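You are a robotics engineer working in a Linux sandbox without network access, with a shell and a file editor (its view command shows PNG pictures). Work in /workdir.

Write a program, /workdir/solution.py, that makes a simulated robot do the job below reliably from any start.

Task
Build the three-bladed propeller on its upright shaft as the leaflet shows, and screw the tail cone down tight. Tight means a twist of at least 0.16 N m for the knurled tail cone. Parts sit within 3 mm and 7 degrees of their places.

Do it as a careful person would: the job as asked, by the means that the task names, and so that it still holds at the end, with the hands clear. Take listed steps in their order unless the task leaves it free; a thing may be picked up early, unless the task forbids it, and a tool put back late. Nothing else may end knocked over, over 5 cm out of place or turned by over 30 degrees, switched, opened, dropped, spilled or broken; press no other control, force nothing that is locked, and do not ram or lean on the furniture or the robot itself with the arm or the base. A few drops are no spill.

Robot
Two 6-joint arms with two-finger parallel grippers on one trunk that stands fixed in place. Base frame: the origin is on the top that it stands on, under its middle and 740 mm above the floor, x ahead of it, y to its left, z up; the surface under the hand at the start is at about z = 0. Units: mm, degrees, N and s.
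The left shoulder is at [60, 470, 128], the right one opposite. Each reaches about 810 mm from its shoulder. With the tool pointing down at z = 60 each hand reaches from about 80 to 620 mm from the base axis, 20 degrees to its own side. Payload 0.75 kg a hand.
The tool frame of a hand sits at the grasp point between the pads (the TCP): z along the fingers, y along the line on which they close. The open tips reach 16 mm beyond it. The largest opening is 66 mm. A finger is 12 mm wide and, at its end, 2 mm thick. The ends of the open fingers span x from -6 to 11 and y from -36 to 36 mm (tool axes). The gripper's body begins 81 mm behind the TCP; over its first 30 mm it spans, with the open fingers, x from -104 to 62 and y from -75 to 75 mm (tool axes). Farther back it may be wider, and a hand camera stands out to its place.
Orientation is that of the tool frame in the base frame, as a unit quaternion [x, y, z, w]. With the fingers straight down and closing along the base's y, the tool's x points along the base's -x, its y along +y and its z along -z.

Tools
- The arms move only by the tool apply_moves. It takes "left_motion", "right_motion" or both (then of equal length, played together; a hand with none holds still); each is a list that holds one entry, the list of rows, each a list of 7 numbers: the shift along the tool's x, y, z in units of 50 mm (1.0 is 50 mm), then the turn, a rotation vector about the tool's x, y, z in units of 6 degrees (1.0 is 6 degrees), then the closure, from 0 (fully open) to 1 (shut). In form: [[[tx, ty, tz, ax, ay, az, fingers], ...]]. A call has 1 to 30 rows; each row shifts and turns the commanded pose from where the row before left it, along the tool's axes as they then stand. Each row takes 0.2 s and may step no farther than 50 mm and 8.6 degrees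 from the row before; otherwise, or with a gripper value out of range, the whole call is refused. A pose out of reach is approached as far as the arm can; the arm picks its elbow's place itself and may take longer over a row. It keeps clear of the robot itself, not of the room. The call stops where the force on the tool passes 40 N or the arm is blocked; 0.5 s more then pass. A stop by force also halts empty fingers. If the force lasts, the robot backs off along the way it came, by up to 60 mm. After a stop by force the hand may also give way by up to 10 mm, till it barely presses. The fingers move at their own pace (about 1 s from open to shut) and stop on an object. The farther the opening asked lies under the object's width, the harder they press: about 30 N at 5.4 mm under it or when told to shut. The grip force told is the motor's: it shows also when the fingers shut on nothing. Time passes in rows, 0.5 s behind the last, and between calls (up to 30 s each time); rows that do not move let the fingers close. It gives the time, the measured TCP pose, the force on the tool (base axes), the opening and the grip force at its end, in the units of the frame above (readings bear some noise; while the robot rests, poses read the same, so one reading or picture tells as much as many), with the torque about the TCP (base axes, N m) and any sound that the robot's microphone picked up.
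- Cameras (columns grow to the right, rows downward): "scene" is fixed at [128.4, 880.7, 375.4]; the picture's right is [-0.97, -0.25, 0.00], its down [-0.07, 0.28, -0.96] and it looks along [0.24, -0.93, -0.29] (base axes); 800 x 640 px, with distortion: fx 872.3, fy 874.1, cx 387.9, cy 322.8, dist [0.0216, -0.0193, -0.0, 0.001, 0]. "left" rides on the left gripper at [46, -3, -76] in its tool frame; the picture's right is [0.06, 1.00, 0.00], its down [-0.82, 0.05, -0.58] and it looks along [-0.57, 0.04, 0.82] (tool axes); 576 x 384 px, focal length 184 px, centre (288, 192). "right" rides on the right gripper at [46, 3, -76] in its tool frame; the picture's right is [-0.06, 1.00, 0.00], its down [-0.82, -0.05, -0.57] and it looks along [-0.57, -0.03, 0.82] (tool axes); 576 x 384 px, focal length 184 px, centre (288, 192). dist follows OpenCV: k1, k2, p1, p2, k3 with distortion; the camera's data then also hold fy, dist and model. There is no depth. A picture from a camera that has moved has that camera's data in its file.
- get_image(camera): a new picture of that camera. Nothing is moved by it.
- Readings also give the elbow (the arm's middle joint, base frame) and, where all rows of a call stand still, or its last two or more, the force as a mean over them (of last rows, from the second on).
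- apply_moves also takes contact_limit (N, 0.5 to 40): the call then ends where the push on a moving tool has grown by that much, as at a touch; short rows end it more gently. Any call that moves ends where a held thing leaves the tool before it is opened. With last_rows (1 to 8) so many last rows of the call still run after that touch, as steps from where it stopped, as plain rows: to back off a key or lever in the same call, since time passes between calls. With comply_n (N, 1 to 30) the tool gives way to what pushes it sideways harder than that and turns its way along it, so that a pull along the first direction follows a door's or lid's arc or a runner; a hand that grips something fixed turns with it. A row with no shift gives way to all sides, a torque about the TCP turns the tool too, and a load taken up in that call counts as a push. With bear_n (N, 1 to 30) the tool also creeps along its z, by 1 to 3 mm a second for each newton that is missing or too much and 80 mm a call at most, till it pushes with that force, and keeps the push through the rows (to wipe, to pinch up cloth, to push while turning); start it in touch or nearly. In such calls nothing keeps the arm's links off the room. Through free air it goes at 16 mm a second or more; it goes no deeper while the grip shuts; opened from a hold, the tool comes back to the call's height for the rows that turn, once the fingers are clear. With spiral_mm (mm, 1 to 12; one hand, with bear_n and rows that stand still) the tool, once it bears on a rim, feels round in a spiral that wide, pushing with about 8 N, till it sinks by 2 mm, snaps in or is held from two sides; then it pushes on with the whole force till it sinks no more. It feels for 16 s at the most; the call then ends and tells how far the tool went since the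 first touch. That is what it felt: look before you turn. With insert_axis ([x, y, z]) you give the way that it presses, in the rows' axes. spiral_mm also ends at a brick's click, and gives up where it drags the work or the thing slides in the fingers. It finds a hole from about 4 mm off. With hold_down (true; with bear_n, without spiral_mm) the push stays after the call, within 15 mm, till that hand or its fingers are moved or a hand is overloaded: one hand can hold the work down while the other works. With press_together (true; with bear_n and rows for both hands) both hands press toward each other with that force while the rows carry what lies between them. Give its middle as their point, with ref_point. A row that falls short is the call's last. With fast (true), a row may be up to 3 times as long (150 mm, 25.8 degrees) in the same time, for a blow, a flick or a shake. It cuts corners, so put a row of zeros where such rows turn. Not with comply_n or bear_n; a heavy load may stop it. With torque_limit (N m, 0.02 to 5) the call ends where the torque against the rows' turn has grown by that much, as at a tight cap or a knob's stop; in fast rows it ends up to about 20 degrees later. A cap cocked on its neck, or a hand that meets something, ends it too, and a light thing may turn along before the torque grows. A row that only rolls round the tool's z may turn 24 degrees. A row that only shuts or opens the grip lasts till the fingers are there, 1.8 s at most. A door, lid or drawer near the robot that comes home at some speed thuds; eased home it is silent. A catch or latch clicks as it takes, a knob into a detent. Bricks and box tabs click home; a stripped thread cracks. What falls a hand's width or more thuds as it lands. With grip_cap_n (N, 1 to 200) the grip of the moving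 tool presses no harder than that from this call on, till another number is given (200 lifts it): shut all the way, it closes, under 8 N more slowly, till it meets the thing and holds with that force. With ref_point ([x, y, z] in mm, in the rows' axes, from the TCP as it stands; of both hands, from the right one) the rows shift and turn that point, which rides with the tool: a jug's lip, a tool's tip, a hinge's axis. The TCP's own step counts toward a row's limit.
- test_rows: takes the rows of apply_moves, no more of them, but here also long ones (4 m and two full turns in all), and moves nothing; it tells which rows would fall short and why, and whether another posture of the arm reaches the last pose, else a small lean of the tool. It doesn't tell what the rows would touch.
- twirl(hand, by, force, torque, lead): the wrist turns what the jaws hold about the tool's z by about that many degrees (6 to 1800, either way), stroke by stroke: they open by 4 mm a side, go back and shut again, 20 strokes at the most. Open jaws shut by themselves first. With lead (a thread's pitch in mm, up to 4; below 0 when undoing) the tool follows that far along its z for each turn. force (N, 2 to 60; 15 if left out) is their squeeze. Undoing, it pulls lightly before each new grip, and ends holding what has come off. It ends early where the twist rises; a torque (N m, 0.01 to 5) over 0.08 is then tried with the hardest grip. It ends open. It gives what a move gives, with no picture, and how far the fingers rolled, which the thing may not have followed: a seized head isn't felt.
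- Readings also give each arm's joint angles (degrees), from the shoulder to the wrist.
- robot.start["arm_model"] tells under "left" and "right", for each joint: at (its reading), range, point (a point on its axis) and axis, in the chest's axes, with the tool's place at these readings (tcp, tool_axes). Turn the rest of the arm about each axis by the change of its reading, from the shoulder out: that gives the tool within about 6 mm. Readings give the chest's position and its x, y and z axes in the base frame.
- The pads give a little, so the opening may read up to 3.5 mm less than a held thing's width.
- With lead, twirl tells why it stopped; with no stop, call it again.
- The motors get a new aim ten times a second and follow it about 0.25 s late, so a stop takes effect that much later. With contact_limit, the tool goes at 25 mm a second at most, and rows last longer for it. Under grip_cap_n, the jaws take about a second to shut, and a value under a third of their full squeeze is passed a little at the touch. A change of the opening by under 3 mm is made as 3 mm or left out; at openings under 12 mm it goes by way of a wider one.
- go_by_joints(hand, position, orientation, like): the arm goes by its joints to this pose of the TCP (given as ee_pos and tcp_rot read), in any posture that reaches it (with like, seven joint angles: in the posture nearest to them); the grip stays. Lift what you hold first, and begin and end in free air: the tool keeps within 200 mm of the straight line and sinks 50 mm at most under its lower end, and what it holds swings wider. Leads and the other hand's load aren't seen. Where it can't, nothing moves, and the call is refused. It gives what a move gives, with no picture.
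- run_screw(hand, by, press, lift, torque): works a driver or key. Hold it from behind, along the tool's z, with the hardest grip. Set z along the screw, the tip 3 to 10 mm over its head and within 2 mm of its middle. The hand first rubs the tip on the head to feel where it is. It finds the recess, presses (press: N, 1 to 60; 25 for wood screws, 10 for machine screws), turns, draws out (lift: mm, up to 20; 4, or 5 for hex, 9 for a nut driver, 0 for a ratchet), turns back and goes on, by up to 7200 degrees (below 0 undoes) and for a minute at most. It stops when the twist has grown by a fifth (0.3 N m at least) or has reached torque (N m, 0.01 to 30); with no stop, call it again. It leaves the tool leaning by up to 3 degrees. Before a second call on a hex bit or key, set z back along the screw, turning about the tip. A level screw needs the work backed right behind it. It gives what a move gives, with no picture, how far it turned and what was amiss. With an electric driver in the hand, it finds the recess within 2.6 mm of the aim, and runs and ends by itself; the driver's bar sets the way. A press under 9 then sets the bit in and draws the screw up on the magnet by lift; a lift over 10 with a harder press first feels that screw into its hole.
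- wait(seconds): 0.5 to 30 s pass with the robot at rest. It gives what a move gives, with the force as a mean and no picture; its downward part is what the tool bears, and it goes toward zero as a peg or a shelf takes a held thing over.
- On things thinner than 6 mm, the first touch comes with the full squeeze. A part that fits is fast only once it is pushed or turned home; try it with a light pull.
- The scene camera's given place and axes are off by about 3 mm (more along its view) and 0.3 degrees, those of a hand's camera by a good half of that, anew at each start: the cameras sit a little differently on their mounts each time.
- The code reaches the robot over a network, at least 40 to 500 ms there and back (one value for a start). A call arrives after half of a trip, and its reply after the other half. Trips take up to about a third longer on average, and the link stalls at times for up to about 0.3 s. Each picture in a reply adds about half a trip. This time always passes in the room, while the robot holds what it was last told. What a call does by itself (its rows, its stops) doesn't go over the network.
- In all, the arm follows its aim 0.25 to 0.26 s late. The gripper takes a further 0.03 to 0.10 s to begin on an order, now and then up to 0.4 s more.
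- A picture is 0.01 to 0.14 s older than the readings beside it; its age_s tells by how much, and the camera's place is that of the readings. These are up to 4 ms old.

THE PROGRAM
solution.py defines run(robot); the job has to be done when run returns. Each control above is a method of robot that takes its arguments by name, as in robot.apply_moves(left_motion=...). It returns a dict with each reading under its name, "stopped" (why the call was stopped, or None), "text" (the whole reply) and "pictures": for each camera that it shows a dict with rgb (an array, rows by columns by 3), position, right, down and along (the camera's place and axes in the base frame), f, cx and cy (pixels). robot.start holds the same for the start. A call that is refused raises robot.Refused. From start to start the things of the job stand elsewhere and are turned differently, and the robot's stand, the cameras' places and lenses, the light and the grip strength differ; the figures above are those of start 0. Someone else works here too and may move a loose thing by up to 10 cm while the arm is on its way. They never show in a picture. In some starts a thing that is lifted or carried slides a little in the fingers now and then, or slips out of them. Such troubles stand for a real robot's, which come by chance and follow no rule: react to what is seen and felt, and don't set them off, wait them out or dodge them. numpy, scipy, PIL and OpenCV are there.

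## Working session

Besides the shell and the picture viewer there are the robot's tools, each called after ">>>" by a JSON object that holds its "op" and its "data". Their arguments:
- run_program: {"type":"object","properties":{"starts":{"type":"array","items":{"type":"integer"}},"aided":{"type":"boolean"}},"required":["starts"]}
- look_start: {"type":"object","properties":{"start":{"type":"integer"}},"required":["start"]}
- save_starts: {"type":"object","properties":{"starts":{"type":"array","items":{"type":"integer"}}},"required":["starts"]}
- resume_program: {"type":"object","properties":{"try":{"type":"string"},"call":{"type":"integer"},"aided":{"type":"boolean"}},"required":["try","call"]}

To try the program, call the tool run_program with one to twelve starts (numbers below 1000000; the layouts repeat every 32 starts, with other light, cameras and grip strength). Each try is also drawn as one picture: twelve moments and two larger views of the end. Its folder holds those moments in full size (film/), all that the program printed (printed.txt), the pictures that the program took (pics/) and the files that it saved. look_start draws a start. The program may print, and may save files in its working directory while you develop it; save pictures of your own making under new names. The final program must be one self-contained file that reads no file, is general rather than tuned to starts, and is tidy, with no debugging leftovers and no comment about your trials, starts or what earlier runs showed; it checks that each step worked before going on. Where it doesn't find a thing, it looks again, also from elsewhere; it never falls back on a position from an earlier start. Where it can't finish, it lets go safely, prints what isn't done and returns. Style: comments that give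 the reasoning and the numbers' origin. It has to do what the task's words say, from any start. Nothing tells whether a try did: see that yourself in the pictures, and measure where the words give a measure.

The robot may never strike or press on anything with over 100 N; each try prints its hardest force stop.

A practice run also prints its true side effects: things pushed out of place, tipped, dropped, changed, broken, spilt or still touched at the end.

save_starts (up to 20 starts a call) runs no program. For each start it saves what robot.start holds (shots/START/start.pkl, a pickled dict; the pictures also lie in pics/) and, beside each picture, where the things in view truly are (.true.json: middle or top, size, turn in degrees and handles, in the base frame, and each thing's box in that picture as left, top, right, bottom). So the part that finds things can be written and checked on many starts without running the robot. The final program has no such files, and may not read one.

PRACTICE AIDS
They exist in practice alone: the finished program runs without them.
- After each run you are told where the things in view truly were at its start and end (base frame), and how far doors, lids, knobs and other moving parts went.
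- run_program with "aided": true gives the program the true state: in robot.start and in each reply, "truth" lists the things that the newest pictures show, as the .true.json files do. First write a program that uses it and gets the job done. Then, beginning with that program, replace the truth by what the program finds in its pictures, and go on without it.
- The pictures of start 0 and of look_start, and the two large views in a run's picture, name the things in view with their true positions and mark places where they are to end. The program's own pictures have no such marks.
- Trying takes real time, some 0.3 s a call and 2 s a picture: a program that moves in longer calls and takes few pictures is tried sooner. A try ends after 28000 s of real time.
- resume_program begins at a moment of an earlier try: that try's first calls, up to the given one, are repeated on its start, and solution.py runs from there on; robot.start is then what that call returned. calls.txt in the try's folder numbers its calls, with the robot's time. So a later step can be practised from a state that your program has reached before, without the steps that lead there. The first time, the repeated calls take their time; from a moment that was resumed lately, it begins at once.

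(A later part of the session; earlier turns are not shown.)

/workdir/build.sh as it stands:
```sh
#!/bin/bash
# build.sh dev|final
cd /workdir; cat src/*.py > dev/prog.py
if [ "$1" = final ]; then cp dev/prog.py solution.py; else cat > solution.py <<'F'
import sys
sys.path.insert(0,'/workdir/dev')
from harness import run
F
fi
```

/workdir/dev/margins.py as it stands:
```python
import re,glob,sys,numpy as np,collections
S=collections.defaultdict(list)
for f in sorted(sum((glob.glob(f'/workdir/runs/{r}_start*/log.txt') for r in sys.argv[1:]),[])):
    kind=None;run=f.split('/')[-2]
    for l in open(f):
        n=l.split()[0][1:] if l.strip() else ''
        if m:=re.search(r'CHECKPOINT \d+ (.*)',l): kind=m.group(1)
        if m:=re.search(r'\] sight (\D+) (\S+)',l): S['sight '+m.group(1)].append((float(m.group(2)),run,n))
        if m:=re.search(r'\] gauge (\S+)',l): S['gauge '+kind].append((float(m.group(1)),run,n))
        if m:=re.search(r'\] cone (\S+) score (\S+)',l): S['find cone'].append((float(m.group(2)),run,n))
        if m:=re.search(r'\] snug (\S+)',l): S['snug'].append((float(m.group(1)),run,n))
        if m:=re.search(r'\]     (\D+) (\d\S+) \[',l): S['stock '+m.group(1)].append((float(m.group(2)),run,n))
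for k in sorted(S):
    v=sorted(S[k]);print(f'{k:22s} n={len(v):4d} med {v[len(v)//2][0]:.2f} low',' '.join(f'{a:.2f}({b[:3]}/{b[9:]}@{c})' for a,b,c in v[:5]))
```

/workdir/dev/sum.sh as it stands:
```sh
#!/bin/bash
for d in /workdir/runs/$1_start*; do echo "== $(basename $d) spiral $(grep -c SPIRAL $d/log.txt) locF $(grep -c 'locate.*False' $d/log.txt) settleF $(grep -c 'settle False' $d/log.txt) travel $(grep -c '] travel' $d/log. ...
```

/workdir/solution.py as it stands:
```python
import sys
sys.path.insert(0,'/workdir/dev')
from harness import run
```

>>> {"op": "run_program", "data": {"starts": [160,161,162,163,164,165,166,167,168,169,170,171]}}

```text
start 160: the program ran to its end; ended at 850 s after 534 calls; force stops 0; side effects: none; picture: runs/046_start160/film.png
truly, at the start (base frame, mm): flanged stern bearing middle [229.0, 179.0, 26.0], turned 163.0 degrees; red thrust washer middle [270.0, 280.0, 22.0], turned -90.0 degrees; dowelled hub half middle [429.0, 113.0, 23.0], turned 1.0 degrees; propeller vane middle [163.0, -8.0, 6.0], turned -92.0 degrees; propeller vane middle [345.0, -100.0, 18.0], turned -172.0 degrees; propeller vane middle [463.0, -75.0, 17.0], turned 67.0 degrees; toothed hub half middle [360.0, 290.0, 22.0], turned -90.0 degrees; knurled tail cone middle [460.0, 302.0, 26.0], turned 39.0 degrees; blue shaft block middle [320.0, 75.0, 64.0], turned -90.0 degrees; propeller board middle [345.0, 75.0, 18.0], turned -90.0 degrees; propeller leaflet middle [620.0, 134.0, 133.0], turned -92.0 degrees; yellow duster middle [329.0, 556.0, 13.0], its own corners [[216.0, 480.0, 1.0], [433.0, 486.0, 1.0], [429.0, 641.0, 1.0], [228.0, 640.0, 1.0]], 40% lying open
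truly, at the end (base frame, mm): flanged stern bearing middle [321.0, 74.0, 52.0], turned 163.0 degrees; dowelled hub half middle [321.0, 75.0, 81.0], turned 31.0 degrees; propeller vane middle [321.0, 28.0, 85.0], turned -89.0 degrees; propeller vane middle [280.0, 98.0, 85.0], turned 151.0 degrees; propeller vane middle [361.0, 98.0, 85.0], turned 30.0 degrees; toothed hub half middle [321.0, 75.0, 92.0], turned -89.0 degrees; knurled tail cone middle [320.0, 75.0, 122.0], turned -176.0 degrees; yellow duster middle [329.0, 556.0, 13.0], its own corners [[216.0, 480.0, 1.0], [433.0, 486.0, 1.0], [429.0, 641.0, 1.0], [228.0, 640.0, 1.0]], 40% lying open; propeller leaflet middle [620.0, 134.0, 133.0], turned -92.0 degrees; blue shaft block middle [320.0, 75.0, 64.0], turned -90.0 degrees; propeller board middle [345.0, 75.0, 18.0], turned -90.0 degrees
BUILT

start 161: the program ran to its end; ended at 1157 s after 632 calls; force stops 0; side effects: none; picture: runs/046_start161/film.png
truly, at the start (base frame, mm): flanged stern bearing middle [184.0, 269.0, 14.0], turned 92.0 degrees; red thrust washer middle [270.0, 230.0, 22.0], turned -90.0 degrees; dowelled hub half middle [396.0, 205.0, 23.0], turned 49.0 degrees; propeller vane middle [206.0, -154.0, 10.0], turned 76.0 degrees; propeller vane middle [343.0, -147.0, 30.0], turned -90.0 degrees; propeller vane middle [448.0, -151.0, 18.0], turned -90.0 degrees; toothed hub half middle [433.0, 110.0, 22.0], turned -109.0 degrees; knurled tail cone middle [458.0, -52.0, 26.0], turned 83.0 degrees; blue shaft block middle [320.0, 25.0, 64.0], turned -90.0 degrees; propeller board middle [345.0, 25.0, 18.0], turned -90.0 degrees; propeller leaflet middle [612.0, -19.0, 133.0], turned -90.0 degrees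; yellow duster middle [329.0, 506.0, 13.0], its own corners [[216.0, 430.0, 1.0], [433.0, 436.0, 1.0], [429.0, 591.0, 1.0], [228.0, 590.0, 1.0]], 40% lying open
truly, at the end (base frame, mm): flanged stern bearing middle [321.0, 25.0, 52.0], turned -62.0 degrees; dowelled hub half middle [321.0, 25.0, 81.0], turned 30.0 degrees; propeller vane middle [361.0, 49.0, 85.0], turned 31.0 degrees; propeller vane middle [321.0, -22.0, 85.0], turned -90.0 degrees; propeller vane middle [280.0, 48.0, 85.0], turned 151.0 degrees; toothed hub half middle [321.0, 25.0, 92.0], turned -89.0 degrees; knurled tail cone middle [320.0, 25.0, 122.0], turned -79.0 degrees; yellow duster middle [329.0, 506.0, 13.0], its own corners [[216.0, 430.0, 1.0], [433.0, 436.0, 1.0], [429.0, 591.0, 1.0], [228.0, 590.0, 1.0]], 40% lying open; red tape gun middle [344.0, 779.0, 29.0], turned 10.0 degrees; propeller leaflet middle [612.0, -19.0, 133.0], turned -90.0 degrees; blue shaft block middle [320.0, 25.0, 64.0], turned -90.0 degrees
Starting over on a part: stopped in row 7 (left hand): the held thing left the tool
Starting over on a part: stopped in row 5 (left hand): the held thing left the tool
BUILT

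start 162: the program ran to its end; ended at 915 s after 531 calls; force stops 0; side effects: none; picture: runs/046_start162/film.png
truly, at the start (base frame, mm): flanged stern bearing middle [162.0, 211.0, 19.0], turned 43.0 degrees; red thrust washer middle [220.0, 130.0, 22.0], turned -90.0 degrees; dowelled hub half middle [315.0, 126.0, 23.0], turned 71.0 degrees; propeller vane middle [161.0, -304.0, 11.0], turned -71.0 degrees; propeller vane middle [212.0, 64.0, 18.0], turned 176.0 degrees; propeller vane middle [407.0, -185.0, 17.0], turned -6.0 degrees; toothed hub half middle [405.0, 39.0, 22.0], turned -65.0 degrees; knurled tail cone middle [448.0, -154.0, 14.0], turned -25.0 degrees; blue shaft block middle [270.0, -75.0, 64.0], turned -90.0 degrees; propeller board middle [295.0, -75.0, 18.0], turned -90.0 degrees; propeller leaflet middle [573.0, -55.0, 133.0], turned -92.0 degrees; yellow duster middle [278.0, 406.0, 13.0], its own corners [[166.0, 330.0, 1.0], [383.0, 336.0, 1.0], [379.0, 491.0, 1.0], [178.0, 490.0, 1.0]], 40% lying open
truly, at the end (base frame, mm): flanged stern bearing middle [271.0, -75.0, 52.0], turned 176.0 degrees; red thrust washer middle [271.0, -75.0, 68.0], turned 12.0 degrees; dowelled hub half middle [271.0, -75.0, 81.0], turned 30.0 degrees; propeller vane middle [270.0, -122.0, 85.0], turned -91.0 degrees; propeller vane middle [230.0, -51.0, 85.0], turned 150.0 degrees; propeller vane middle [311.0, -52.0, 85.0], turned 30.0 degrees; toothed hub half middle [271.0, -75.0, 92.0], turned -90.0 degrees; knurled tail cone middle [271.0, -75.0, 122.0], turned 23.0 degrees; yellow duster middle [278.0, 406.0, 13.0], its own corners [[166.0, 330.0, 1.0], [383.0, 336.0, 1.0], [379.0, 491.0, 1.0], [178.0, 490.0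, 1.0]], 40% lying open; red tape gun middle [294.0, 679.0, 29.0], turned 10.0 degrees; propeller leaflet middle [573.0, -55.0, 133.0], turned -92.0 degrees; propeller board middle [295.0, -75.0, 18.0], turned -90.0 degrees; blue shaft block middle [271.0, -75.0, 64.0], turned -90.0 degrees
BUILT

start 163: the program ran to its end; ended at 884 s after 498 calls; force stops 0; side effects: none; picture: runs/046_start163/film.png
truly, at the start (base frame, mm): flanged stern bearing middle [326.0, -78.0, 26.0], turned -89.0 degrees; red thrust washer middle [270.0, 230.0, 22.0], turned -90.0 degrees; dowelled hub half middle [360.0, 155.0, 29.0], turned -90.0 degrees; propeller vane middle [207.0, -173.0, 13.0], turned 167.0 degrees; propeller vane middle [308.0, -195.0, 18.0], turned 115.0 degrees; propeller vane middle [473.0, -35.0, 13.0], turned 29.0 degrees; toothed hub half middle [432.0, 214.0, 22.0], turned 178.0 degrees; knurled tail cone middle [434.0, 87.0, 26.0], turned -134.0 degrees; blue shaft block middle [320.0, 25.0, 64.0], turned -90.0 degrees; propeller board middle [345.0, 25.0, 18.0], turned -90.0 degrees; yellow duster middle [328.0, 506.0, 13.0], its own corners [[216.0, 430.0, 1.0], [433.0, 436.0, 1.0], [429.0, 591.0, 1.0], [228.0, 590.0, 1.0]], 40% lying open; propeller leaflet middle [629.0, 37.0, 133.0], turned -91.0 degrees
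truly, at the end (base frame, mm): flanged stern bearing middle [320.0, 25.0, 52.0], turned -75.0 degrees; dowelled hub half middle [320.0, 25.0, 81.0], turned -91.0 degrees; propeller vane middle [280.0, 49.0, 85.0], turned 150.0 degrees; propeller vane middle [361.0, 48.0, 85.0], turned 30.0 degrees; propeller vane middle [320.0, -22.0, 85.0], turned -90.0 degrees; toothed hub half middle [320.0, 25.0, 92.0], turned 150.0 degrees; knurled tail cone middle [320.0, 25.0, 122.0], turned 180.0 degrees; yellow duster middle [328.0, 506.0, 13.0], its own corners [[216.0, 430.0, 1.0], [433.0, 436.0, 1.0], [429.0, 591.0, 1.0], [228.0, 590.0, 1.0]], 40% lying open; propeller leaflet middle [629.0, 37.0, 133.0], turned -91.0 degrees; red tape gun middle [344.0, 779.0, 29.0], turned 10.0 degrees; blue shaft block middle [320.0, 25.0, 64.0], turned -90.0 degrees; propeller board middle [345.0, 25.0, 18.0], turned -90.0 degrees
BUILT

start 164: the program ran to its end; ended at 938 s after 532 calls; force stops 0; side effects: none; picture: runs/046_start164/film.png
truly, at the start (base frame, mm): flanged stern bearing middle [258.0, 209.0, 20.0], turned -8.0 degrees; red thrust washer middle [220.0, 130.0, 22.0], turned -90.0 degrees; dowelled hub half middle [435.0, -79.0, 18.0], turned -107.0 degrees; propeller vane middle [131.0, -184.0, 6.0], turned -25.0 degrees; propeller vane middle [151.0, 111.0, 13.0], turned 173.0 degrees; propeller vane middle [373.0, -247.0, 30.0], turned -90.0 degrees; toothed hub half middle [392.0, 91.0, 22.0], turned 12.0 degrees; knurled tail cone middle [369.0, -161.0, 26.0], turned 125.0 degrees; blue shaft block middle [270.0, -75.0, 64.0], turned -90.0 degrees; propeller board middle [295.0, -75.0, 18.0], turned -90.0 degrees; propeller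 leaflet middle [578.0, -105.0, 133.0], turned -90.0 degrees; yellow duster middle [278.0, 406.0, 13.0], its own corners [[166.0, 330.0, 1.0], [383.0, 336.0, 1.0], [379.0, 491.0, 1.0], [178.0, 490.0, 1.0]], 40% lying open
truly, at the end (base frame, mm): flanged stern bearing middle [271.0, -74.0, 52.0], turned -137.0 degrees; red thrust washer middle [270.0, -75.0, 68.0], turned 20.0 degrees; dowelled hub half middle [270.0, -75.0, 81.0], turned -90.0 degrees; propeller vane middle [311.0, -51.0, 85.0], turned 30.0 degrees; propeller vane middle [230.0, -51.0, 85.0], turned 150.0 degrees; propeller vane middle [270.0, -122.0, 85.0], turned -90.0 degrees; toothed hub half middle [271.0, -75.0, 92.0], turned -89.0 degrees; knurled tail cone middle [270.0, -75.0, 122.0], turned 11.0 degrees; yellow duster middle [278.0, 406.0, 13.0], its own corners [[166.0, 330.0, 1.0], [383.0, 336.0, 1.0], [379.0, 491.0, 1.0], [178.0, 490.0, 1.0]], 40% lying open; propeller leaflet middle [578.0, -105.0, 133.0], turned -90.0 degrees; propeller board middle [295.0, -75.0, 18.0], turned -90.0 degrees; blue shaft block middle [270.0, -75.0, 64.0], turned -90.0 degrees
BUILT

start 165: the program ran to its end; ended at 921 s after 552 calls; force stops 0; side effects: none; picture: runs/046_start165/film.png
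truly, at the start (base frame, mm): flanged stern bearing middle [363.0, 224.0, 26.0], turned 176.0 degrees; red thrust washer middle [270.0, 180.0, 22.0], turned -90.0 degrees; dowelled hub half middle [360.0, 105.0, 29.0], turned -90.0 degrees; propeller vane middle [241.0, -275.0, 15.0], turned -2.0 degrees; propeller vane middle [219.0, 58.0, 17.0], turned -86.0 degrees; propeller vane middle [394.0, -222.0, 18.0], turned 81.0 degrees; toothed hub half middle [462.0, -15.0, 22.0], turned -19.0 degrees; knurled tail cone middle [491.0, -93.0, 14.0], turned -86.0 degrees; blue shaft block middle [320.0, -25.0, 64.0], turned -90.0 degrees; propeller board middle [345.0, -25.0, 18.0], turned -90.0 degrees; yellow duster middle [328.0, 456.0, 13.0], its own corners [[216.0, 380.0, 1.0], [433.0, 386.0, 1.0], [429.0, 541.0, 1.0], [228.0, 540.0, 1.0]], 40% lying open; propeller leaflet middle [630.0, -32.0, 133.0], turned -90.0 degrees
truly, at the end (base frame, mm): flanged stern bearing middle [321.0, -24.0, 52.0], turned 153.0 degrees; dowelled hub half middle [321.0, -24.0, 81.0], turned -88.0 degrees; propeller vane middle [279.0, -2.0, 85.0], turned 152.0 degrees; propeller vane middle [322.0, -71.0, 85.0], turned -89.0 degrees; propeller vane middle [360.0, 1.0, 85.0], turned 32.0 degrees; toothed hub half middle [320.0, -24.0, 92.0], turned 32.0 degrees; knurled tail cone middle [320.0, -24.0, 122.0], turned 96.0 degrees; yellow duster middle [328.0, 456.0, 13.0], its own corners [[216.0, 380.0, 1.0], [433.0, 386.0, 1.0], [429.0, 541.0, 1.0], [228.0, 540.0, 1.0]], 40% lying open; propeller leaflet middle [630.0, -32.0, 133.0], turned -90.0 degrees; blue shaft block middle [320.0, -24.0, 64.0], turned -90.0 degrees; propeller board middle [345.0, -24.0, 18.0], turned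 -90.0 degrees
BUILT

start 166: the program ran to its end; ended at 971 s after 518 calls; force stops 0; side effects: none; picture: runs/046_start166/film.png
truly, at the start (base frame, mm): flanged stern bearing middle [297.0, 342.0, 26.0], turned 5.0 degrees; red thrust washer middle [270.0, 280.0, 22.0], turned -90.0 degrees; dowelled hub half middle [464.0, 301.0, 23.0], turned -101.0 degrees; propeller vane middle [194.0, -86.0, 9.0], turned 64.0 degrees; propeller vane middle [336.0, -152.0, 18.0], turned -106.0 degrees; propeller vane middle [451.0, -118.0, 18.0], turned 72.0 degrees; toothed hub half middle [484.0, 30.0, 18.0], turned -2.0 degrees; knurled tail cone middle [418.0, 155.0, 26.0], turned -79.0 degrees; blue shaft block middle [320.0, 75.0, 64.0], turned -90.0 degrees; propeller board middle [345.0, 75.0, 18.0], turned -90.0 degrees; propeller leaflet middle [628.0, 93.0, 133.0], turned -92.0 degrees
truly, at the end (base frame, mm): flanged stern bearing middle [320.0, 75.0, 52.0], turned -18.0 degrees; red thrust washer middle [320.0, 75.0, 68.0], turned -108.0 degrees; dowelled hub half middle [320.0, 75.0, 81.0], turned -89.0 degrees; propeller vane middle [279.0, 98.0, 85.0], turned 150.0 degrees; propeller vane middle [321.0, 28.0, 85.0], turned -90.0 degrees; propeller vane middle [360.0, 99.0, 85.0], turned 31.0 degrees; toothed hub half middle [320.0, 75.0, 92.0], turned -89.0 degrees; knurled tail cone middle [320.0, 75.0, 122.0], turned 172.0 degrees; yellow duster middle [329.0, 556.0, 13.0], its own corners [[216.0, 480.0, 1.0], [433.0, 486.0, 1.0], [429.0, 641.0, 1.0], [228.0, 640.0, 1.0]], 40% lying open; propeller leaflet middle [628.0, 93.0, 133.0], turned -92.0 degrees; blue shaft block middle [320.0, 75.0, 64.0], turned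 -90.0 degrees; propeller board middle [345.0, 75.0, 18.0], turned -90.0 degrees
BUILT

start 167: the program ran to its end; ended at 866 s after 474 calls; force stops 0; side effects: none; picture: runs/046_start167/film.png
truly, at the start (base frame, mm): flanged stern bearing middle [349.0, 305.0, 26.0], turned -47.0 degrees; red thrust washer middle [270.0, 280.0, 22.0], turned -90.0 degrees; dowelled hub half middle [420.0, 119.0, 23.0], turned -2.0 degrees; propeller vane middle [204.0, -167.0, 13.0], turned -140.0 degrees; propeller vane middle [345.0, -118.0, 18.0], turned 75.0 degrees; propeller vane middle [347.0, -29.0, 18.0], turned -176.0 degrees; toothed hub half middle [485.0, 46.0, 18.0], turned -72.0 degrees; knurled tail cone middle [427.0, 256.0, 26.0], turned -65.0 degrees; blue shaft block middle [320.0, 75.0, 64.0], turned -90.0 degrees; propeller board middle [345.0, 75.0, 18.0], turned -90.0 degrees; propeller leaflet middle [630.0, 63.0, 133.0], turned -90.0 degrees; yellow duster middle [328.0, 556.0, 13.0], its own corners [[216.0, 480.0, 1.0], [433.0, 486.0, 1.0], [429.0, 641.0, 1.0], [228.0, 640.0, 1.0]], 40% lying open
truly, at the end (base frame, mm): flanged stern bearing middle [320.0, 74.0, 52.0], turned -78.0 degrees; red thrust washer middle [320.0, 75.0, 68.0], turned -109.0 degrees; dowelled hub half middle [320.0, 75.0, 81.0], turned 31.0 degrees; propeller vane middle [361.0, 99.0, 85.0], turned 31.0 degrees; propeller vane middle [321.0, 28.0, 85.0], turned -89.0 degrees; propeller vane middle [279.0, 97.0, 85.0], turned 151.0 degrees; toothed hub half middle [320.0, 74.0, 92.0], turned -89.0 degrees; knurled tail cone middle [320.0, 75.0, 122.0], turned -91.0 degrees; yellow duster middle [328.0, 556.0, 13.0], its own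 corners [[216.0, 480.0, 1.0], [433.0, 486.0, 1.0], [429.0, 641.0, 1.0], [228.0, 640.0, 1.0]], 40% lying open; blue shaft block middle [320.0, 75.0, 64.0], turned -90.0 degrees; propeller board middle [345.0, 75.0, 18.0], turned -90.0 degrees; propeller leaflet middle [630.0, 63.0, 133.0], turned -90.0 degrees
BUILT

start 168: the program ran to its end; ended at 974 s after 569 calls; force stops 0; side effects: none; picture: runs/046_start168/film.png
truly, at the start (base frame, mm): flanged stern bearing middle [234.0, 284.0, 14.0], turned -1.0 degrees; red thrust washer middle [270.0, 180.0, 22.0], turned -90.0 degrees; dowelled hub half middle [366.0, 110.0, 29.0], turned -41.0 degrees; propeller vane middle [197.0, 52.0, 10.0], turned 62.0 degrees; propeller vane middle [343.0, -197.0, 30.0], turned -90.0 degrees; propeller vane middle [465.0, 152.0, 15.0], turned 20.0 degrees; toothed hub half middle [360.0, 190.0, 22.0], turned -90.0 degrees; knurled tail cone middle [492.0, 31.0, 14.0], turned 112.0 degrees; blue shaft block middle [320.0, -25.0, 64.0], turned -90.0 degrees; propeller board middle [345.0, -25.0, 18.0], turned -90.0 degrees; propeller leaflet middle [625.0, -25.0, 133.0], turned -90.0 degrees; yellow duster middle [328.0, 456.0, 13.0], its own corners [[216.0, 380.0, 1.0], [433.0, 386.0, 1.0], [429.0, 541.0, 1.0], [228.0, 540.0, 1.0]], 40% lying open
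truly, at the end (base frame, mm): flanged stern bearing middle [320.0, -25.0, 52.0], turned -94.0 degrees; dowelled hub half middle [320.0, -25.0, 81.0], turned 30.0 degrees; propeller vane middle [280.0, -1.0, 85.0], turned 149.0 degrees; propeller vane middle [361.0, -2.0, 85.0], turned 29.0 degrees; propeller vane middle [320.0, -72.0, 85.0], turned -91.0 degrees; toothed hub half middle [320.0, -25.0, 92.0], turned 150.0 degrees; knurled tail cone middle [320.0, -25.0, 122.0], turned -165.0 degrees; yellow duster middle [328.0, 456.0, 13.0], its own corners [[216.0, 380.0, 1.0], [433.0, 386.0, 1.0], [429.0, 541.0, 1.0], [228.0, 540.0, 1.0]], 40% lying open; propeller leaflet middle [625.0, -25.0, 133.0], turned -90.0 degrees; blue shaft block middle [320.0, -25.0, 64.0], turned -90.0 degrees; propeller board middle [345.0, -25.0, 18.0], turned -90.0 degrees
Starting over on a part: the fingers do not get round the cone
BUILT

start 169: the program ran to its end; ended at 853 s after 509 calls; force stops 0; side effects: none; picture: runs/046_start169/film.png
truly, at the start (base frame, mm): flanged stern bearing middle [254.0, 163.0, 26.0], turned 177.0 degrees; red thrust washer middle [270.0, 280.0, 22.0], turned -90.0 degrees; dowelled hub half middle [467.0, 262.0, 23.0], turned 161.0 degrees; propeller vane middle [181.0, -62.0, 6.0], turned 1.0 degrees; propeller vane middle [343.0, -97.0, 30.0], turned -90.0 degrees; propeller vane middle [425.0, 84.0, 18.0], turned 106.0 degrees; toothed hub half middle [360.0, 290.0, 22.0], turned -90.0 degrees; knurled tail cone middle [512.0, 185.0, 14.0], turned -9.0 degrees; blue shaft block middle [320.0, 75.0, 64.0], turned -90.0 degrees; yellow duster middle [329.0, 556.0, 13.0], its own corners [[216.0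, 480.0, 1.0], [433.0, 486.0, 1.0], [429.0, 641.0, 1.0], [228.0, 640.0, 1.0]], 40% lying open; propeller board middle [345.0, 75.0, 18.0], turned -90.0 degrees; propeller leaflet middle [625.0, 75.0, 133.0], turned -90.0 degrees
truly, at the end (base frame, mm): flanged stern bearing middle [321.0, 74.0, 52.0], turned 177.0 degrees; dowelled hub half middle [321.0, 74.0, 81.0], turned 150.0 degrees; propeller vane middle [362.0, 97.0, 85.0], turned 29.0 degrees; propeller vane middle [320.0, 27.0, 85.0], turned -91.0 degrees; propeller vane middle [281.0, 98.0, 85.0], turned 149.0 degrees; toothed hub half middle [321.0, 74.0, 92.0], turned -91.0 degrees; knurled tail cone middle [321.0, 74.0, 122.0], turned -10.0 degrees; yellow duster middle [329.0, 556.0, 13.0], its own corners [[216.0, 480.0, 1.0], [433.0, 486.0, 1.0], [429.0, 641.0, 1.0], [228.0, 640.0, 1.0]], 40% lying open; blue shaft block middle [321.0, 74.0, 64.0], turned -90.0 degrees; propeller leaflet middle [625.0, 75.0, 133.0], turned -90.0 degrees; propeller board middle [346.0, 75.0, 18.0], turned -90.0 degrees
BUILT

start 170: the program ran to its end; ended at 850 s after 481 calls; force stops 0; side effects: none; picture: runs/046_start170/film.png
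truly, at the start (base frame, mm): flanged stern bearing middle [311.0, 337.0, 26.0], turned -41.0 degrees; red thrust washer middle [270.0, 280.0, 22.0], turned -90.0 degrees; dowelled hub half middle [481.0, 146.0, 19.0], turned 104.0 degrees; propeller vane middle [207.0, -92.0, 12.0], turned 60.0 degrees; propeller vane middle [321.0, -97.0, 21.0], turned 19.0 degrees; propeller vane middle [464.0, 37.0, 17.0], turned 52.0 degrees; toothed hub half middle [438.0, 305.0, 22.0], turned -45.0 degrees; knurled tail cone middle [346.0, 272.0, 26.0], turned 159.0 degrees; blue shaft block middle [320.0, 75.0, 64.0], turned -90.0 degrees; yellow duster middle [329.0, 556.0, 13.0], its own corners [[216.0, 480.0, 1.0], [433.0, 486.0, 1.0], [429.0, 641.0, 1.0], [228.0, 640.0, 1.0]], 40% lying open; propeller board middle [345.0, 75.0, 18.0], turned -90.0 degrees; propeller leaflet middle [626.0, 93.0, 133.0], turned -89.0 degrees
truly, at the end (base frame, mm): flanged stern bearing middle [321.0, 75.0, 52.0], turned -71.0 degrees; red thrust washer middle [320.0, 75.0, 68.0], turned -99.0 degrees; dowelled hub half middle [320.0, 75.0, 81.0], turned -89.0 degrees; propeller vane middle [280.0, 98.0, 85.0], turned 150.0 degrees; propeller vane middle [321.0, 28.0, 85.0], turned -89.0 degrees; propeller vane middle [361.0, 98.0, 85.0], turned 30.0 degrees; toothed hub half middle [320.0, 75.0, 92.0], turned -90.0 degrees; knurled tail cone middle [320.0, 75.0, 122.0], turned -123.0 degrees; yellow duster middle [329.0, 556.0, 13.0], its own corners [[216.0, 480.0, 1.0], [433.0, 486.0, 1.0], [429.0, 641.0, 1.0], [228.0, 640.0, 1.0]], 40% lying open; propeller leaflet middle [626.0, 93.0, 133.0], turned -89.0 degrees; blue shaft block middle [320.0, 75.0, 64.0], turned -90.0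 degrees; propeller board middle [345.0, 75.0, 18.0], turned -90.0 degrees
BUILT

start 171: the program ran to its end; ended at 973 s after 507 calls; force stops 0; side effects: none; picture: runs/046_start171/film.png
truly, at the start (base frame, mm): flanged stern bearing middle [197.0, 42.0, 26.0], turned -96.0 degrees; red thrust washer middle [220.0, 130.0, 22.0], turned -90.0 degrees; dowelled hub half middle [308.0, 81.0, 27.0], turned -90.0 degrees; propeller vane middle [243.0, -260.0, 18.0], turned -6.0 degrees; propeller vane middle [395.0, 179.0, 18.0], turned 53.0 degrees; propeller vane middle [397.0, -244.0, 18.0], turned -108.0 degrees; toothed hub half middle [370.0, -59.0, 22.0], turned 90.0 degrees; knurled tail cone middle [379.0, 56.0, 26.0], turned -163.0 degrees; blue shaft block middle [270.0, -75.0, 64.0], turned -90.0 degrees; propeller board middle [295.0, -75.0, 18.0], turned -90.0 degrees; propeller leaflet middle [561.0, 0.0, 133.0], turned -88.0 degrees; yellow duster middle [279.0, 406.0, 13.0], its own corners [[166.0, 330.0, 1.0], [383.0, 336.0, 1.0], [379.0, 491.0, 1.0], [178.0, 490.0, 1.0]], 40% lying open
truly, at the end (base frame, mm): flanged stern bearing middle [270.0, -74.0, 52.0], turned -106.0 degrees; red thrust washer middle [271.0, -75.0, 68.0], turned -6.0 degrees; dowelled hub half middle [271.0, -74.0, 81.0], turned 150.0 degrees; propeller vane middle [311.0, -51.0, 85.0], turned 30.0 degrees; propeller vane middle [270.0, -121.0, 85.0], turned -91.0 degrees; propeller vane middle [230.0, -51.0, 85.0], turned 149.0 degrees; toothed hub half middle [270.0, -74.0, 92.0], turned 151.0 degrees; knurled tail cone middle [270.0, -74.0, 122.0], turned -10.0 degrees; yellow duster middle [279.0, 406.0, 13.0], its own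 corners [[166.0, 330.0, 1.0], [383.0, 336.0, 1.0], [379.0, 491.0, 1.0], [178.0, 490.0, 1.0]], 40% lying open; propeller board middle [295.0, -75.0, 18.0], turned -90.0 degrees; blue shaft block middle [270.0, -74.0, 64.0], turned -90.0 degrees; propeller leaflet middle [561.0, 0.0, 133.0], turned -88.0 degrees
BUILT
```

```bash
cd /workdir; dev/sum.sh 046 2>&1 | cut -c1-220 | head -60; cd dev; python margins.py 046 2>&1 | tail -30
```

```text
== 046_start160 spiral 0 locF 0 settleF 6 travel 0 setdown 3 wall 1163 cpu 126
[523 832s] snug 0.344 roll -133.5
== 046_start161 spiral 0 locF 0 settleF 2 travel 1 setdown 3 wall 1441 cpu 186
[125 231s] STOP stopped in row 7 (left hand): the held thing left the tool; the commanded pose is now the measured one []
[125 231s] TROUBLE stopped in row 7 (left hand): the held thing left the tool
[179 329s] STOP stopped in row 5 (left hand): the held thing left the tool; the commanded pose is now the measured one []
[179 329s] TROUBLE stopped in row 5 (left hand): the held thing left the tool
[621 1139s] snug 0.335 roll -148.0
== 046_start162 spiral 0 locF 0 settleF 3 travel 1 setdown 2 wall 1220 cpu 126
[519 893s] snug 0.464 roll -150.4
== 046_start163 spiral 0 locF 0 settleF 3 travel 0 setdown 2 wall 1206 cpu 124
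[487 866s] snug 0.361 roll -149.7
== 046_start164 spiral 0 locF 0 settleF 6 travel 0 setdown 2 wall 1256 cpu 119
[520 916s] snug 0.352 roll -144.5
== 046_start165 spiral 0 locF 0 settleF 7 travel 0 setdown 2 wall 1238 cpu 124
[257 384s] stray 512
[260 384s] stray 304
[263 419s] stray 384
[323 495s] BLOCK [-0.7  2.   1.4]
[348 534s] BLOCK [ 0.  -0.   0.3]
[541 901s] snug 0.335 roll -135.3
== 046_start166 spiral 0 locF 0 settleF 5 travel 1 setdown 2 wall 1258 cpu 114
[507 952s] snug 0.347 roll -149.5
== 046_start167 spiral 0 locF 0 settleF 2 travel 1 setdown 1 wall 1215 cpu 105
[463 846s] snug 0.441 roll -150.2
== 046_start168 spiral 0 locF 3 settleF 10 travel 2 setdown 2 wall 1333 cpu 165
[336 559s] TROUBLE the fingers do not get round the cone
[557 953s] snug 0.329 roll -147.5
== 046_start169 spiral 0 locF 0 settleF 5 travel 1 setdown 2 wall 1161 cpu 126
[498 835s] snug 0.336 roll -148.3
== 046_start170 spiral 0 locF 0 settleF 1 travel 0 setdown 1 wall 1130 cpu 97
[470 830s] snug 0.371 roll -142.7
== 046_start171 spiral 0 locF 0 settleF 4 travel 0 setdown 1 wall 1252 cpu 104
[495 949s] snug 0.334 roll -138.0
find cone              n= 108 med 0.63 low 0.55(046/168@546) 0.57(046/160@490) 0.57(046/168@521) 0.58(046/162@504) 0.58(046/165@521)
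gauge bearing          n=  76 med 0.73 low 0.61(046/170@45) 0.62(046/166@44) 0.62(046/168@44) 0.64(046/160@44) 0.64(046/169@42)
gauge cone             n=  89 med 0.59 low 0.39(046/169@406) 0.42(046/163@398) 0.42(046/169@379) 0.44(046/165@433) 0.44(046/169@344)
gauge dowelled half    n=  75 med 0.59 low 0.42(046/168@125) 0.44(046/168@128) 0.45(046/168@131) 0.46(046/168@135) 0.46(046/168@137)
gauge toothed half     n=  77 med 0.68 low 0.54(046/168@294) 0.55(046/167@315) 0.56(046/169@300) 0.57(046/162@340) 0.57(046/164@331)
gauge vane             n= 197 med 0.70 low 0.45(046/160@214) 0.48(046/168@175) 0.49(046/160@176) 0.50(046/168@177) 0.52(046/168@170)
gauge washer           n=  75 med 0.71 low 0.56(046/168@84) 0.57(046/169@99) 0.58(046/169@97) 0.60(046/160@101) 0.61(046/160@92)
sight bearing          n=  12 med 1.11 low 0.81(046/168@32) 0.91(046/161@32) 1.00(046/164@32) 1.08(046/166@32) 1.08(046/171@31)
sight cone             n=  33 med 0.76 low 0.45(046/169@395) 0.48(046/160@404) 0.48(046/166@397) 0.49(046/161@517) 0.50(046/168@437)
sight dowelled half    n=  14 med 0.96 low 0.84(046/170@117) 0.90(046/168@114) 0.92(046/161@167) 0.93(046/163@118) 0.93(046/169@112)
sight toothed half     n=  12 med 1.09 low 0.98(046/168@280) 1.04(046/162@303) 1.04(046/165@301) 1.06(046/170@289) 1.07(046/160@296)
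sight vane             n=  39 med 1.10 low 0.83(046/168@238) 0.91(046/169@196) 0.94(046/167@155) 1.00(046/160@155) 1.03(046/163@159)
sight washer           n=  12 med 1.12 low 1.05(046/168@73) 1.06(046/171@78) 1.08(046/161@73) 1.10(046/169@72) 1.12(046/160@73)
snug                   n=  12 med 0.35 low 0.33(046/168@557) 0.33(046/171@495) 0.34(046/161@621) 0.34(046/165@541) 0.34(046/169@498)
stock bearing          n=  12 med 0.93 low 0.68(046/161@26) 0.82(046/168@26) 0.86(046/171@26) 0.87(046/166@26) 0.93(046/162@26)
stock cone             n=  15 med 0.74 low 0.64(046/171@26) 0.65(046/160@26) 0.65(046/165@26) 0.65(046/170@26) 0.67(046/167@26)
stock dowelled half    n=  14 med 0.97 low 0.71(046/170@26) 0.85(046/164@26) 0.85(046/169@26) 0.89(046/168@26) 0.91(046/166@26)
stock toothed half     n=  14 med 1.09 low 0.96(046/167@26) 1.00(046/166@26) 1.06(046/161@161) 1.06(046/161@215) 1.06(046/161@26)
stock vane             n=  42 med 1.06 low 0.81(046/168@26) 0.89(046/162@26) 0.91(046/166@26) 0.91(046/170@26) 0.94(046/161@215)
stock washer           n=  12 med 1.09 low 1.04(046/169@26) 1.06(046/160@26) 1.07(046/171@26) 1.08(046/166@26) 1.08(046/170@26)
```

```bash
cd /workdir && cat src/e_job.py
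```

```text
# ------------------------------------------------------------------- moving and seeing

# Tool places (x, distance from the middle line, pitch) from which the camera covers the
# table in three strips; it sees little more than 30 degrees fore and aft.
SURVEY = np.array([(420, 270, -10), (420, 80, -10), (330, 70, 0), (250, 60, 20),
                   (290, 220, 28), (360, 270, 5)])
# Added to those in turn while a part stays missing, to look behind things and farther out.
OTHER_SURVEYS = ((0, 0, 0), (20, 70, 8), (-40, 25, 5), (30, 160, 0))
SURVEY_HEIGHT = 200
PARKED = (444, 402, 230)
# How far the shoulder lifts and the elbow folds to take the hand over what is in its way.
ARCS = ((0, 0), (4, 0), (8, 0), (12, 3), (18, 6), (24, 12), (32, 20))
STOCK = {'bearing': 1, 'washer': 1, 'dowelled half': 1, 'vane': 3, 'toothed half': 1,
         'cone': 1}  # in the leaflet's order


class Scout:
    """Moves the hands about the table and keeps track of what lies on it."""

    def __init__(self, robot):
        self.bench = Bench()
        self.arms = [Arm(robot, side) for side in SHOULDERS]
        self.disproved = []  # kinds and places at which a close look found nothing
        self.stray_limit = 1000  # square mm; see Bench.stray_area

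    def travel(self, arm, joints):
        """Goes to these joint angles by the lowest arc that keeps clear of everything. A
        steep one first goes straight up, and comes straight down at the end."""
        points = self.bench.obstacles()
        start, load, best = arm.joints, arm.load, None
        if load is not None:
            bounds = box(*zip(load.shape.hull.min(0), load.shape.hull.max(0)))
            load_planes = planes_of(carry(load.in_hand, bounds))
        t = np.linspace(0, 1, 26)[:, None]
        for (lift, fold), steep in itertools.product(ARCS, (0, .2)):
            arc = np.minimum(1, 5 * np.minimum(t, 1 - t)) * (0, -lift, fold, 0, 0, 0)
            path = start + ramp(t, steep, 1 - steep) * (joints - start) + arc
            poses = nudge(tool_pose(arm.side, path), arm.drift.error(path))
            room = self.bench.room(poses, arm.half, points)
            if load is not None:
                corners = carry(poses @ load.in_hand, load.shape.hull)
                room = np.minimum.reduce([
                    room, (corners[..., 2] - self.bench.ground(corners)).min(1),
                    self.bench.before_leaflet(corners).min(1),
                    [(carry(invert(T), points) @ load_planes[:, :3].T
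                      + load_planes[:, 3]).max(1).min() for T in poses]])
            # The arm sags and lags by over a centimetre on its way, less near the ends.
            away = np.minimum(*(length(poses[:, :3, 3] - poses[end, :3, 3]) for end in (0, -1)))
            spare = (room - np.minimum(20, min(room[0], room[-1], 10) - 1 + away / 4)).min()
            if best is None or spare > best[0]:
                best = spare, path, poses
            if spare >= 0:
                break
        _, path, poses = best
        steps = np.array([gap(a, b) for a, b in zip(poses, poses[1:])])
        rows = np.r_[0, np.maximum(length(steps[:, :3]) / 30, length(steps[:, 3:]) / 7).cumsum()]
        at = np.linspace(0, rows[-1], int(rows[-1]) + 2)[1:]
        arm.play = np.zeros(6)
        arm.drive(np.array([np.interp(at, rows, q) for q in path.T]).T)
        arm.catch_up()

    def go(self, arm, pose):
        self.travel(arm, arm.joints_at(pose))

    def park(self, arm):
        x, y, z = PARKED
        place = shift(x, y * np.sign(SHOULDERS[arm.side][1]), z)
        if length(arm.read[:3, 3] - place[:3, 3]) > 30:
            self.travel(arm, joints_for(arm.side, place @ DOWN))

    def make_way(self, arm):
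        """Only one hand is over the table at a time."""
        for other in self.arms:
            if other is not arm:
                self.park(other)

    def sweep(self, arm, take, offset):
        """Takes pictures of the arm's half of the table."""
        pictures = []
        self.make_way(arm)
        if arm.load is None:
            arm.grip(WIDEST)
        for x, y, pitch in SURVEY + offset:
            place = shift(x, y * np.sign(SHOULDERS[arm.side][1]), SURVEY_HEIGHT)
            self.travel(arm, joints_for(arm.side, place @ DOWN @ turn(1, pitch)))
            pictures.append(take(arm))
        return pictures

    def first_survey(self):
        """Calibrates both cameras and finds the board, the leaflet and the parts."""
        for offset in OTHER_SURVEYS:
            pictures = {arm: self.sweep(arm, Arm.picture, offset) for arm in self.arms}
            for arm in self.arms:
                arm.calibrate(pictures[arm])
            block = Bench.find_block([arm.view(p) for arm in self.arms for p in pictures[arm]])
            if block is not None:
                break
        else:
            raise Trouble('the blue block is not to be seen')
        self.bench.board = self.bench.block = block
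        self.bench.sill = block[1, 3] - SILL
        views = []
        for arm in self.arms:
            self.balance(arm, pictures[arm])
            own = [arm.view(p) for p in pictures[arm]]
            # The views nearest the block go first, while the drift is still unknown.
            for view in sorted(own, key=lambda v: length(v.eye - block[:3, 3])):
                arm.locate(view, self.bench.landmarks(view))
            views += own
        self.bench.find_leaflet(views)
        for view in views:
            self.bench.cover_leaflet(view)
        self.take_stock(views)

    def balance(self, arm, pictures):
        """Sets the camera's colour balance by the board's wood."""
        grid = np.stack(np.mgrid[-80:130:6, -250:250:6, BOARD_TOP:BOARD_TOP + 1], -1)
        points = carry(self.bench.board, grid.reshape(-1, 3))
        wood = []
        for view in map(arm.view, pictures):
            pixels = sample(view.raw, view.project(points))[view.shows(points)]
            wood.append(pixels[pixels.max(1) < 250] + 1.)
        wood = np.concatenate(wood)
        arm.gain = np.exp((.17, 0, -.3) - np.median(np.log(wood / wood[:, 1:2]), 0))

    def survey(self, number):
        """Finds the loose parts anew, from other places for each number."""
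        offset = OTHER_SURVEYS[number % len(OTHER_SURVEYS)]
        arms = sorted(self.arms, key=lambda arm: abs(arm.read[1, 3]))  # the nearer one first
        self.take_stock([view for arm in arms for view in self.sweep(arm, self.look, offset)])

    def spots(self, views, colour):
        """Places where several square centimetres have a part's colour, largest first."""
        found = []
        for view in views:
            mask = np.uint8(view.colour(colour) > .5) & view.free
            if colour == 'brass':  # sheen would cut a blade in two
                mask = cv2.morphologyEx(mask, cv2.MORPH_CLOSE, np.ones((9, 9), np.uint8))
            mask = cv2.morphologyEx(mask, cv2.MORPH_OPEN, np.ones((4, 4), np.uint8))
            _, _, stats, centres = cv2.connectedComponentsWithStats(mask)
            for pixels, centre in zip(stats[1:, cv2.CC_STAT_AREA], centres[1:]):
                spot = view.on_level(centre, self.bench.ground(view.on_level(centre, 20)) + 12)
                area = pixels * (view.depth(spot) / view.focal) ** 2
                on_robot = length((ROBOT_POINTS - spot)[:, :2]).min() < 20 or spot[0] < 50
                if (100 < area < 6000 and length(spot - view.eye) < 420 and not on_robot
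                        and self.bench.before_leaflet(spot) > 0):
                    found.append((area, spot))
        spots = []
        for _, spot in sorted(found, key=lambda f: -f[0]):
            if all(length(spot - other) > 25 for other in spots):
                spots.append(spot)
        return spots

    def take_stock(self, views):
        """Tells the loose parts apart and shares the places out among them."""
        before, parts = self.bench.parts, self.bench.stack
        wanted = [k for k in STOCK if sum(p.kind == k for p in parts) < STOCK[k]]
        for view in views:
            view.cover(STEELWORK.solids, self.bench.block)
            for part in parts:
                view.cover(part.shape.solids, part.pose, 3)
        guesses = []
        for colour in dict.fromkeys(COLOURS[kind] for kind in wanted):
            for spot in self.spots(views, colour)[:10]:
                around = spot + box((-25, 0, 25), (-25, 0, 25), (0,))
                near = sorted((v for v in views if v.shows(around).sum() > 3),
                              key=lambda v: length(spot - v.eye) / v.shows(around).mean() ** 2)
                for kind in wanted:
                    if near and COLOURS[kind] == colour:
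                        score, pose = recognise(near[:3], kind, spot, self.bench.let_down)
                        guess = Part(kind, pose, score)
                        guess.score -= .2 * sum(k == kind and length(at - guess.middle) < 25
                                                for k, at in self.disproved)
                        guesses.append(guess)
        for guess in sorted(guesses, key=lambda g: -g.score):
            if (sum(p.kind == guess.kind for p in parts) < STOCK[guess.kind]
                    and guess.score > CONVINCING[guess.kind] - .2
                    and all(length(p.middle - guess.middle) > 26 for p in parts)):
                guess.mishaps = [mishap for p in before for mishap in p.mishaps
                                 if p.kind == guess.kind and length(p.middle - guess.middle) < 25]
                parts.append(guess)
        self.bench.parts = parts

    def look(self, arm):
        """A picture that also corrects the hand's pose."""
        view = arm.view(arm.picture())
        free, tool = view.free, view.pose @ invert(arm.mount)
        for part in self.bench.parts:
            if part.in_hand is None or part is arm.load:
                view.cover(part.shape.solids,
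                           part.pose if part.in_hand is None else tool @ part.in_hand, 3)
        self.bench.cover_leaflet(view)
        if self.bench.stray_area(view) > self.stray_limit:
            self.seek_board(arm)
            raise Trouble('the board is not where it was')
        if self.bench.stack and length((view.eye - self.bench.block[:3, 3])[:2]) < 130:
            self.bench.follow_block(view)
        arm.locate(view, self.bench.landmarks(view))
        view.free = free
        if arm.load is None:  # a held part may show in front of the leaflet
            self.bench.cover_leaflet(view)
        return view

    def seek_board(self, arm):
        """Goes straight up, as the shaft may now be anywhere, and looks for the block."""
        before = self.bench.block
        if arm.pose[2, 3] < SURVEY_HEIGHT - 10:
            arm.line(shift(z=SURVEY_HEIGHT - arm.pose[2, 3]) @ arm.pose, 10)
        self.bench.follow_board([arm.view(p) for p in self.sweep(arm, Arm.picture, 0)])
        if length(gap(before, self.bench.block)) < 5:  # something else has those colours
            self.stray_limit *= 2

    def rate_lookouts(self, arm, poses):
        room = self.bench.room(poses, arm.half, self.bench.obstacles())
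        return self.bench.strain(arm, arm.joints_at(poses)) + tightness(room - 12)

    def look_around(self, arm, pose, count=1):
        """Views from the pose and from count places beside it. Those tell depth, and the
        lower ones look in at 40 degrees, from where the hub's teeth show."""
        offsets = ((75, 0, 5), (0, 100, -5), (0, -100, -5), (0, 70, -40), (0, -70, -40))
        asides = np.array([pose @ shift(*offset) for offset in offsets])
        costs = self.rate_lookouts(arm, asides) + (0, 0, 0, 5, 5)
        views = []
        for place in [asides[i] for i in costs.argsort()[:count] if costs[i] < np.inf] + [pose]:
            self.go(arm, place)
            views.insert(0, self.look(arm))
        return views

    def look_at(self, point, count, side=None):
        """Close views of a point, by the arm that gets there with the most ease. side is
        the heading that the hand should then have, if it can."""
        ways = list(itertools.product(range(0, 360, 30), (0, 20, 40), (55, 90, 140)))
        poses = np.array([shift(*point) @ turn(2, heading) @ turn(1, -lean) @ DOWN
                          @ shift(z=-distance) for heading, lean, distance in ways])
        costs = np.array([self.rate_lookouts(arm, poses)
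                          + length(arm.joints_at(poses) - arm.joints) / 80
                          + length(arm.pose[:3, 3] - point) / 100 for arm in self.arms])
        costs += [lean / 30 + distance / 25 for _, lean, distance in ways]
        if side is not None:
            costs += [abs((heading - side + 180) % 360 - 180) / 15 for heading, _, _ in ways]
        if not np.isfinite(costs.min()):
            raise Trouble('a part lies where no hand gets near it')
        which, way = np.unravel_index(costs.argmin(), costs.shape)
        self.make_way(self.arms[which])
        self.arms[which].grip(WIDEST)
        return self.look_around(self.arms[which], poses[way], count)

    def sight(self, part, views):
        """Measures anew how a loose part lies."""
        kind = part.kind

        def fitted(step):
            pose, share = refine(views, kind, shift(*step) @ part.pose, spread(2, 2, 2, 6, 6, 6))
            return merit(views, kind, pose, share, self.bench.let_down), pose

        # A cone that mirrors the table can escape the stencils.
        steps = (-8, 0, 8) if kind == 'cone' else (0,)
        score, pose = best_of([*map(fitted, box(steps, steps, (0,))),
                               recognise(views, kind, part.middle, self.bench.let_down)])
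        if score < CONVINCING[kind]:
            self.disproved.append((kind, part.middle))
            raise Trouble(f'the {kind} is not where it was')
        if kind == 'cone' and angle_between(pose[:3, 2], UP) < 10:
            # From above it barely shows, so it helps to know that it stands flat.
            pose, _ = refine(views, kind, self.bench.let_down(kind, shift(*pose[:3, 3])),
                             spread(2, 2, .3, .3, .3, .1))
        part.pose, part.score = pose, score

    def gauge(self, arm, pressed=False):
        """Measures how the held part sits in the fingers, where it may slide and pivot."""
        part, view = arm.load, self.look(arm)
        if arm.half < part.ways.half - 3:
            raise Trouble(f'the {part.kind} has slipped')
        least = .6 * min(part.score, CONVINCING[part.kind])
        pose, view.pose = view.pose, arm.mount
        blockers = [(STEELWORK, arm.mount @ invert(pose) @ self.bench.block)]
        part.in_hand, part.score, part.anchor = find_in_hand(
            view, part.kind, part.anchor, part.ways.point, arm.pose[2, :3], pressed, blockers)
        view.pose = pose
        # No slide or pivot explains the picture, and it isn't that the shaft hides the part.
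        if part.score < least and not (pressed or part.fitted):
            raise Trouble(f'the {part.kind} hangs askew in the fingers')
        return view
```

```bash
cd /workdir && ./build.sh final && wc solution.py && sed -n 1,60p solution.py && grep -n -i -E "trial|start [0-9]|earlier run|debug|open\(|pickle|truth|import " solution.py; grep -h TROUBLE runs/0{27,28,29,31,33,34,36,38,39,40,41,46}_*/log.txt | sed 's/^\[[^]]*\] //; s/row [0-9]*/row N/' | sort | uniq -c | sort -rn | head -30; grep -il crack runs/0{27,28,29,31,33,34,36,38,39,40,41,46}_*/log.txt
```

```text
  2403  14996 118305 solution.py
"""Builds the three-bladed propeller on its shaft and screws the tail cone down.

The leaflet's order is: bearing (flange down), washer, dowelled hub half, three vanes,
toothed hub half (teeth between the roots), tail cone.

The arms read their pose some degrees wrong and stick in their joints, while the bores
leave only tenths of a millimetre. So everything is measured in the hand cameras by
fitting the outlines of known shapes: the board and block tell where the hand truly is,
and a part's outline tells how it lies, how it sits in the fingers and whether it is home.

Poses are 4 x 4 matrices; lengths are in mm and angles in degrees unless noted.
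"""
import functools
import itertools

import cv2
import numpy as np
from scipy.spatial import ConvexHull, KDTree
from scipy.spatial.transform import Rotation

DEG = np.pi / 180


class Trouble(Exception):
    """A step cannot be done as things stand."""


# A picture with nothing to fit in it can also end a step, by an empty or singular array.
SETBACKS = (Trouble, ValueError, cv2.error)


# ---------------------------------------------------------------------------- geometry

def turn(axis, angle):
    """Turn about x, y or z (0, 1, 2); an array of angles gives a stack of poses."""
    angle = np.asarray(angle, float) * DEG
    T = np.tile(np.eye(4), angle.shape + (1, 1))
    i, j = (axis + 1) % 3, (axis + 2) % 3
    T[..., i, i] = T[..., j, j] = np.cos(angle)
    T[..., j, i] = np.sin(angle)
    T[..., i, j] = -np.sin(angle)
    return T


def shift(x=0., y=0., z=0.):
    T = np.eye(4)
    T[:3, 3] = x, y, z
    return T


def frame(R, p):
    T = shift(*p)
    T[:3, :3] = R
    return T


def invert(T):
    return frame(T[:3, :3].T, -T[:3, :3].T @ T[:3, 3])


13:import functools
14:import itertools
16:import cv2
17:import numpy as np
18:from scipy.spatial import ConvexHull, KDTree
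19:from scipy.spatial.transform import Rotation
     38 TROUBLE stopped in row N (left hand): the held thing left the tool
     28 TROUBLE stopped in row N (right hand): the held thing left the tool
      6 TROUBLE the vane is not where it was
      5 TROUBLE a vane has come off the stack
      4 TROUBLE no vane is to be seen
      4 TROUBLE a part has come off the stack
      3 TROUBLE the toothed half is not where it was
      3 TROUBLE the toothed half has moved
      3 TROUBLE the dowelled half is not where it was
      3 TROUBLE the bearing is not where it was
      2 TROUBLE the fingers missed the bearing
      2 TROUBLE the dowelled half has slipped
      2 TROUBLE the cone has moved
      2 TROUBLE the board is not where it was
      2 TROUBLE stopped in row N (left hand): the force on the tool passed its limit at 40 N (the readings are from after the stop)
      1 TROUBLE too many tries for the dowelled half
      1 TROUBLE the wrist is at the end of its range
      1 TROUBLE the vane hangs askew in the fingers
      1 TROUBLE the vane does not go on
      1 TROUBLE the fingers missed the vane
      1 TROUBLE the fingers do not get round the toothed half
      1 TROUBLE the fingers do not get round the cone
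      1 TROUBLE the cone is not where it was
      1 TROUBLE the cone is not on the shaft
      1 TROUBLE the cone hangs askew in the fingers
      1 TROUBLE stopped in row N (right hand): the force on the tool passed its limit at 40 N (the readings are from after the stop)
      1 TROUBLE no way to set the cone down
      1 TROUBLE no dowelled half is to be seen
```

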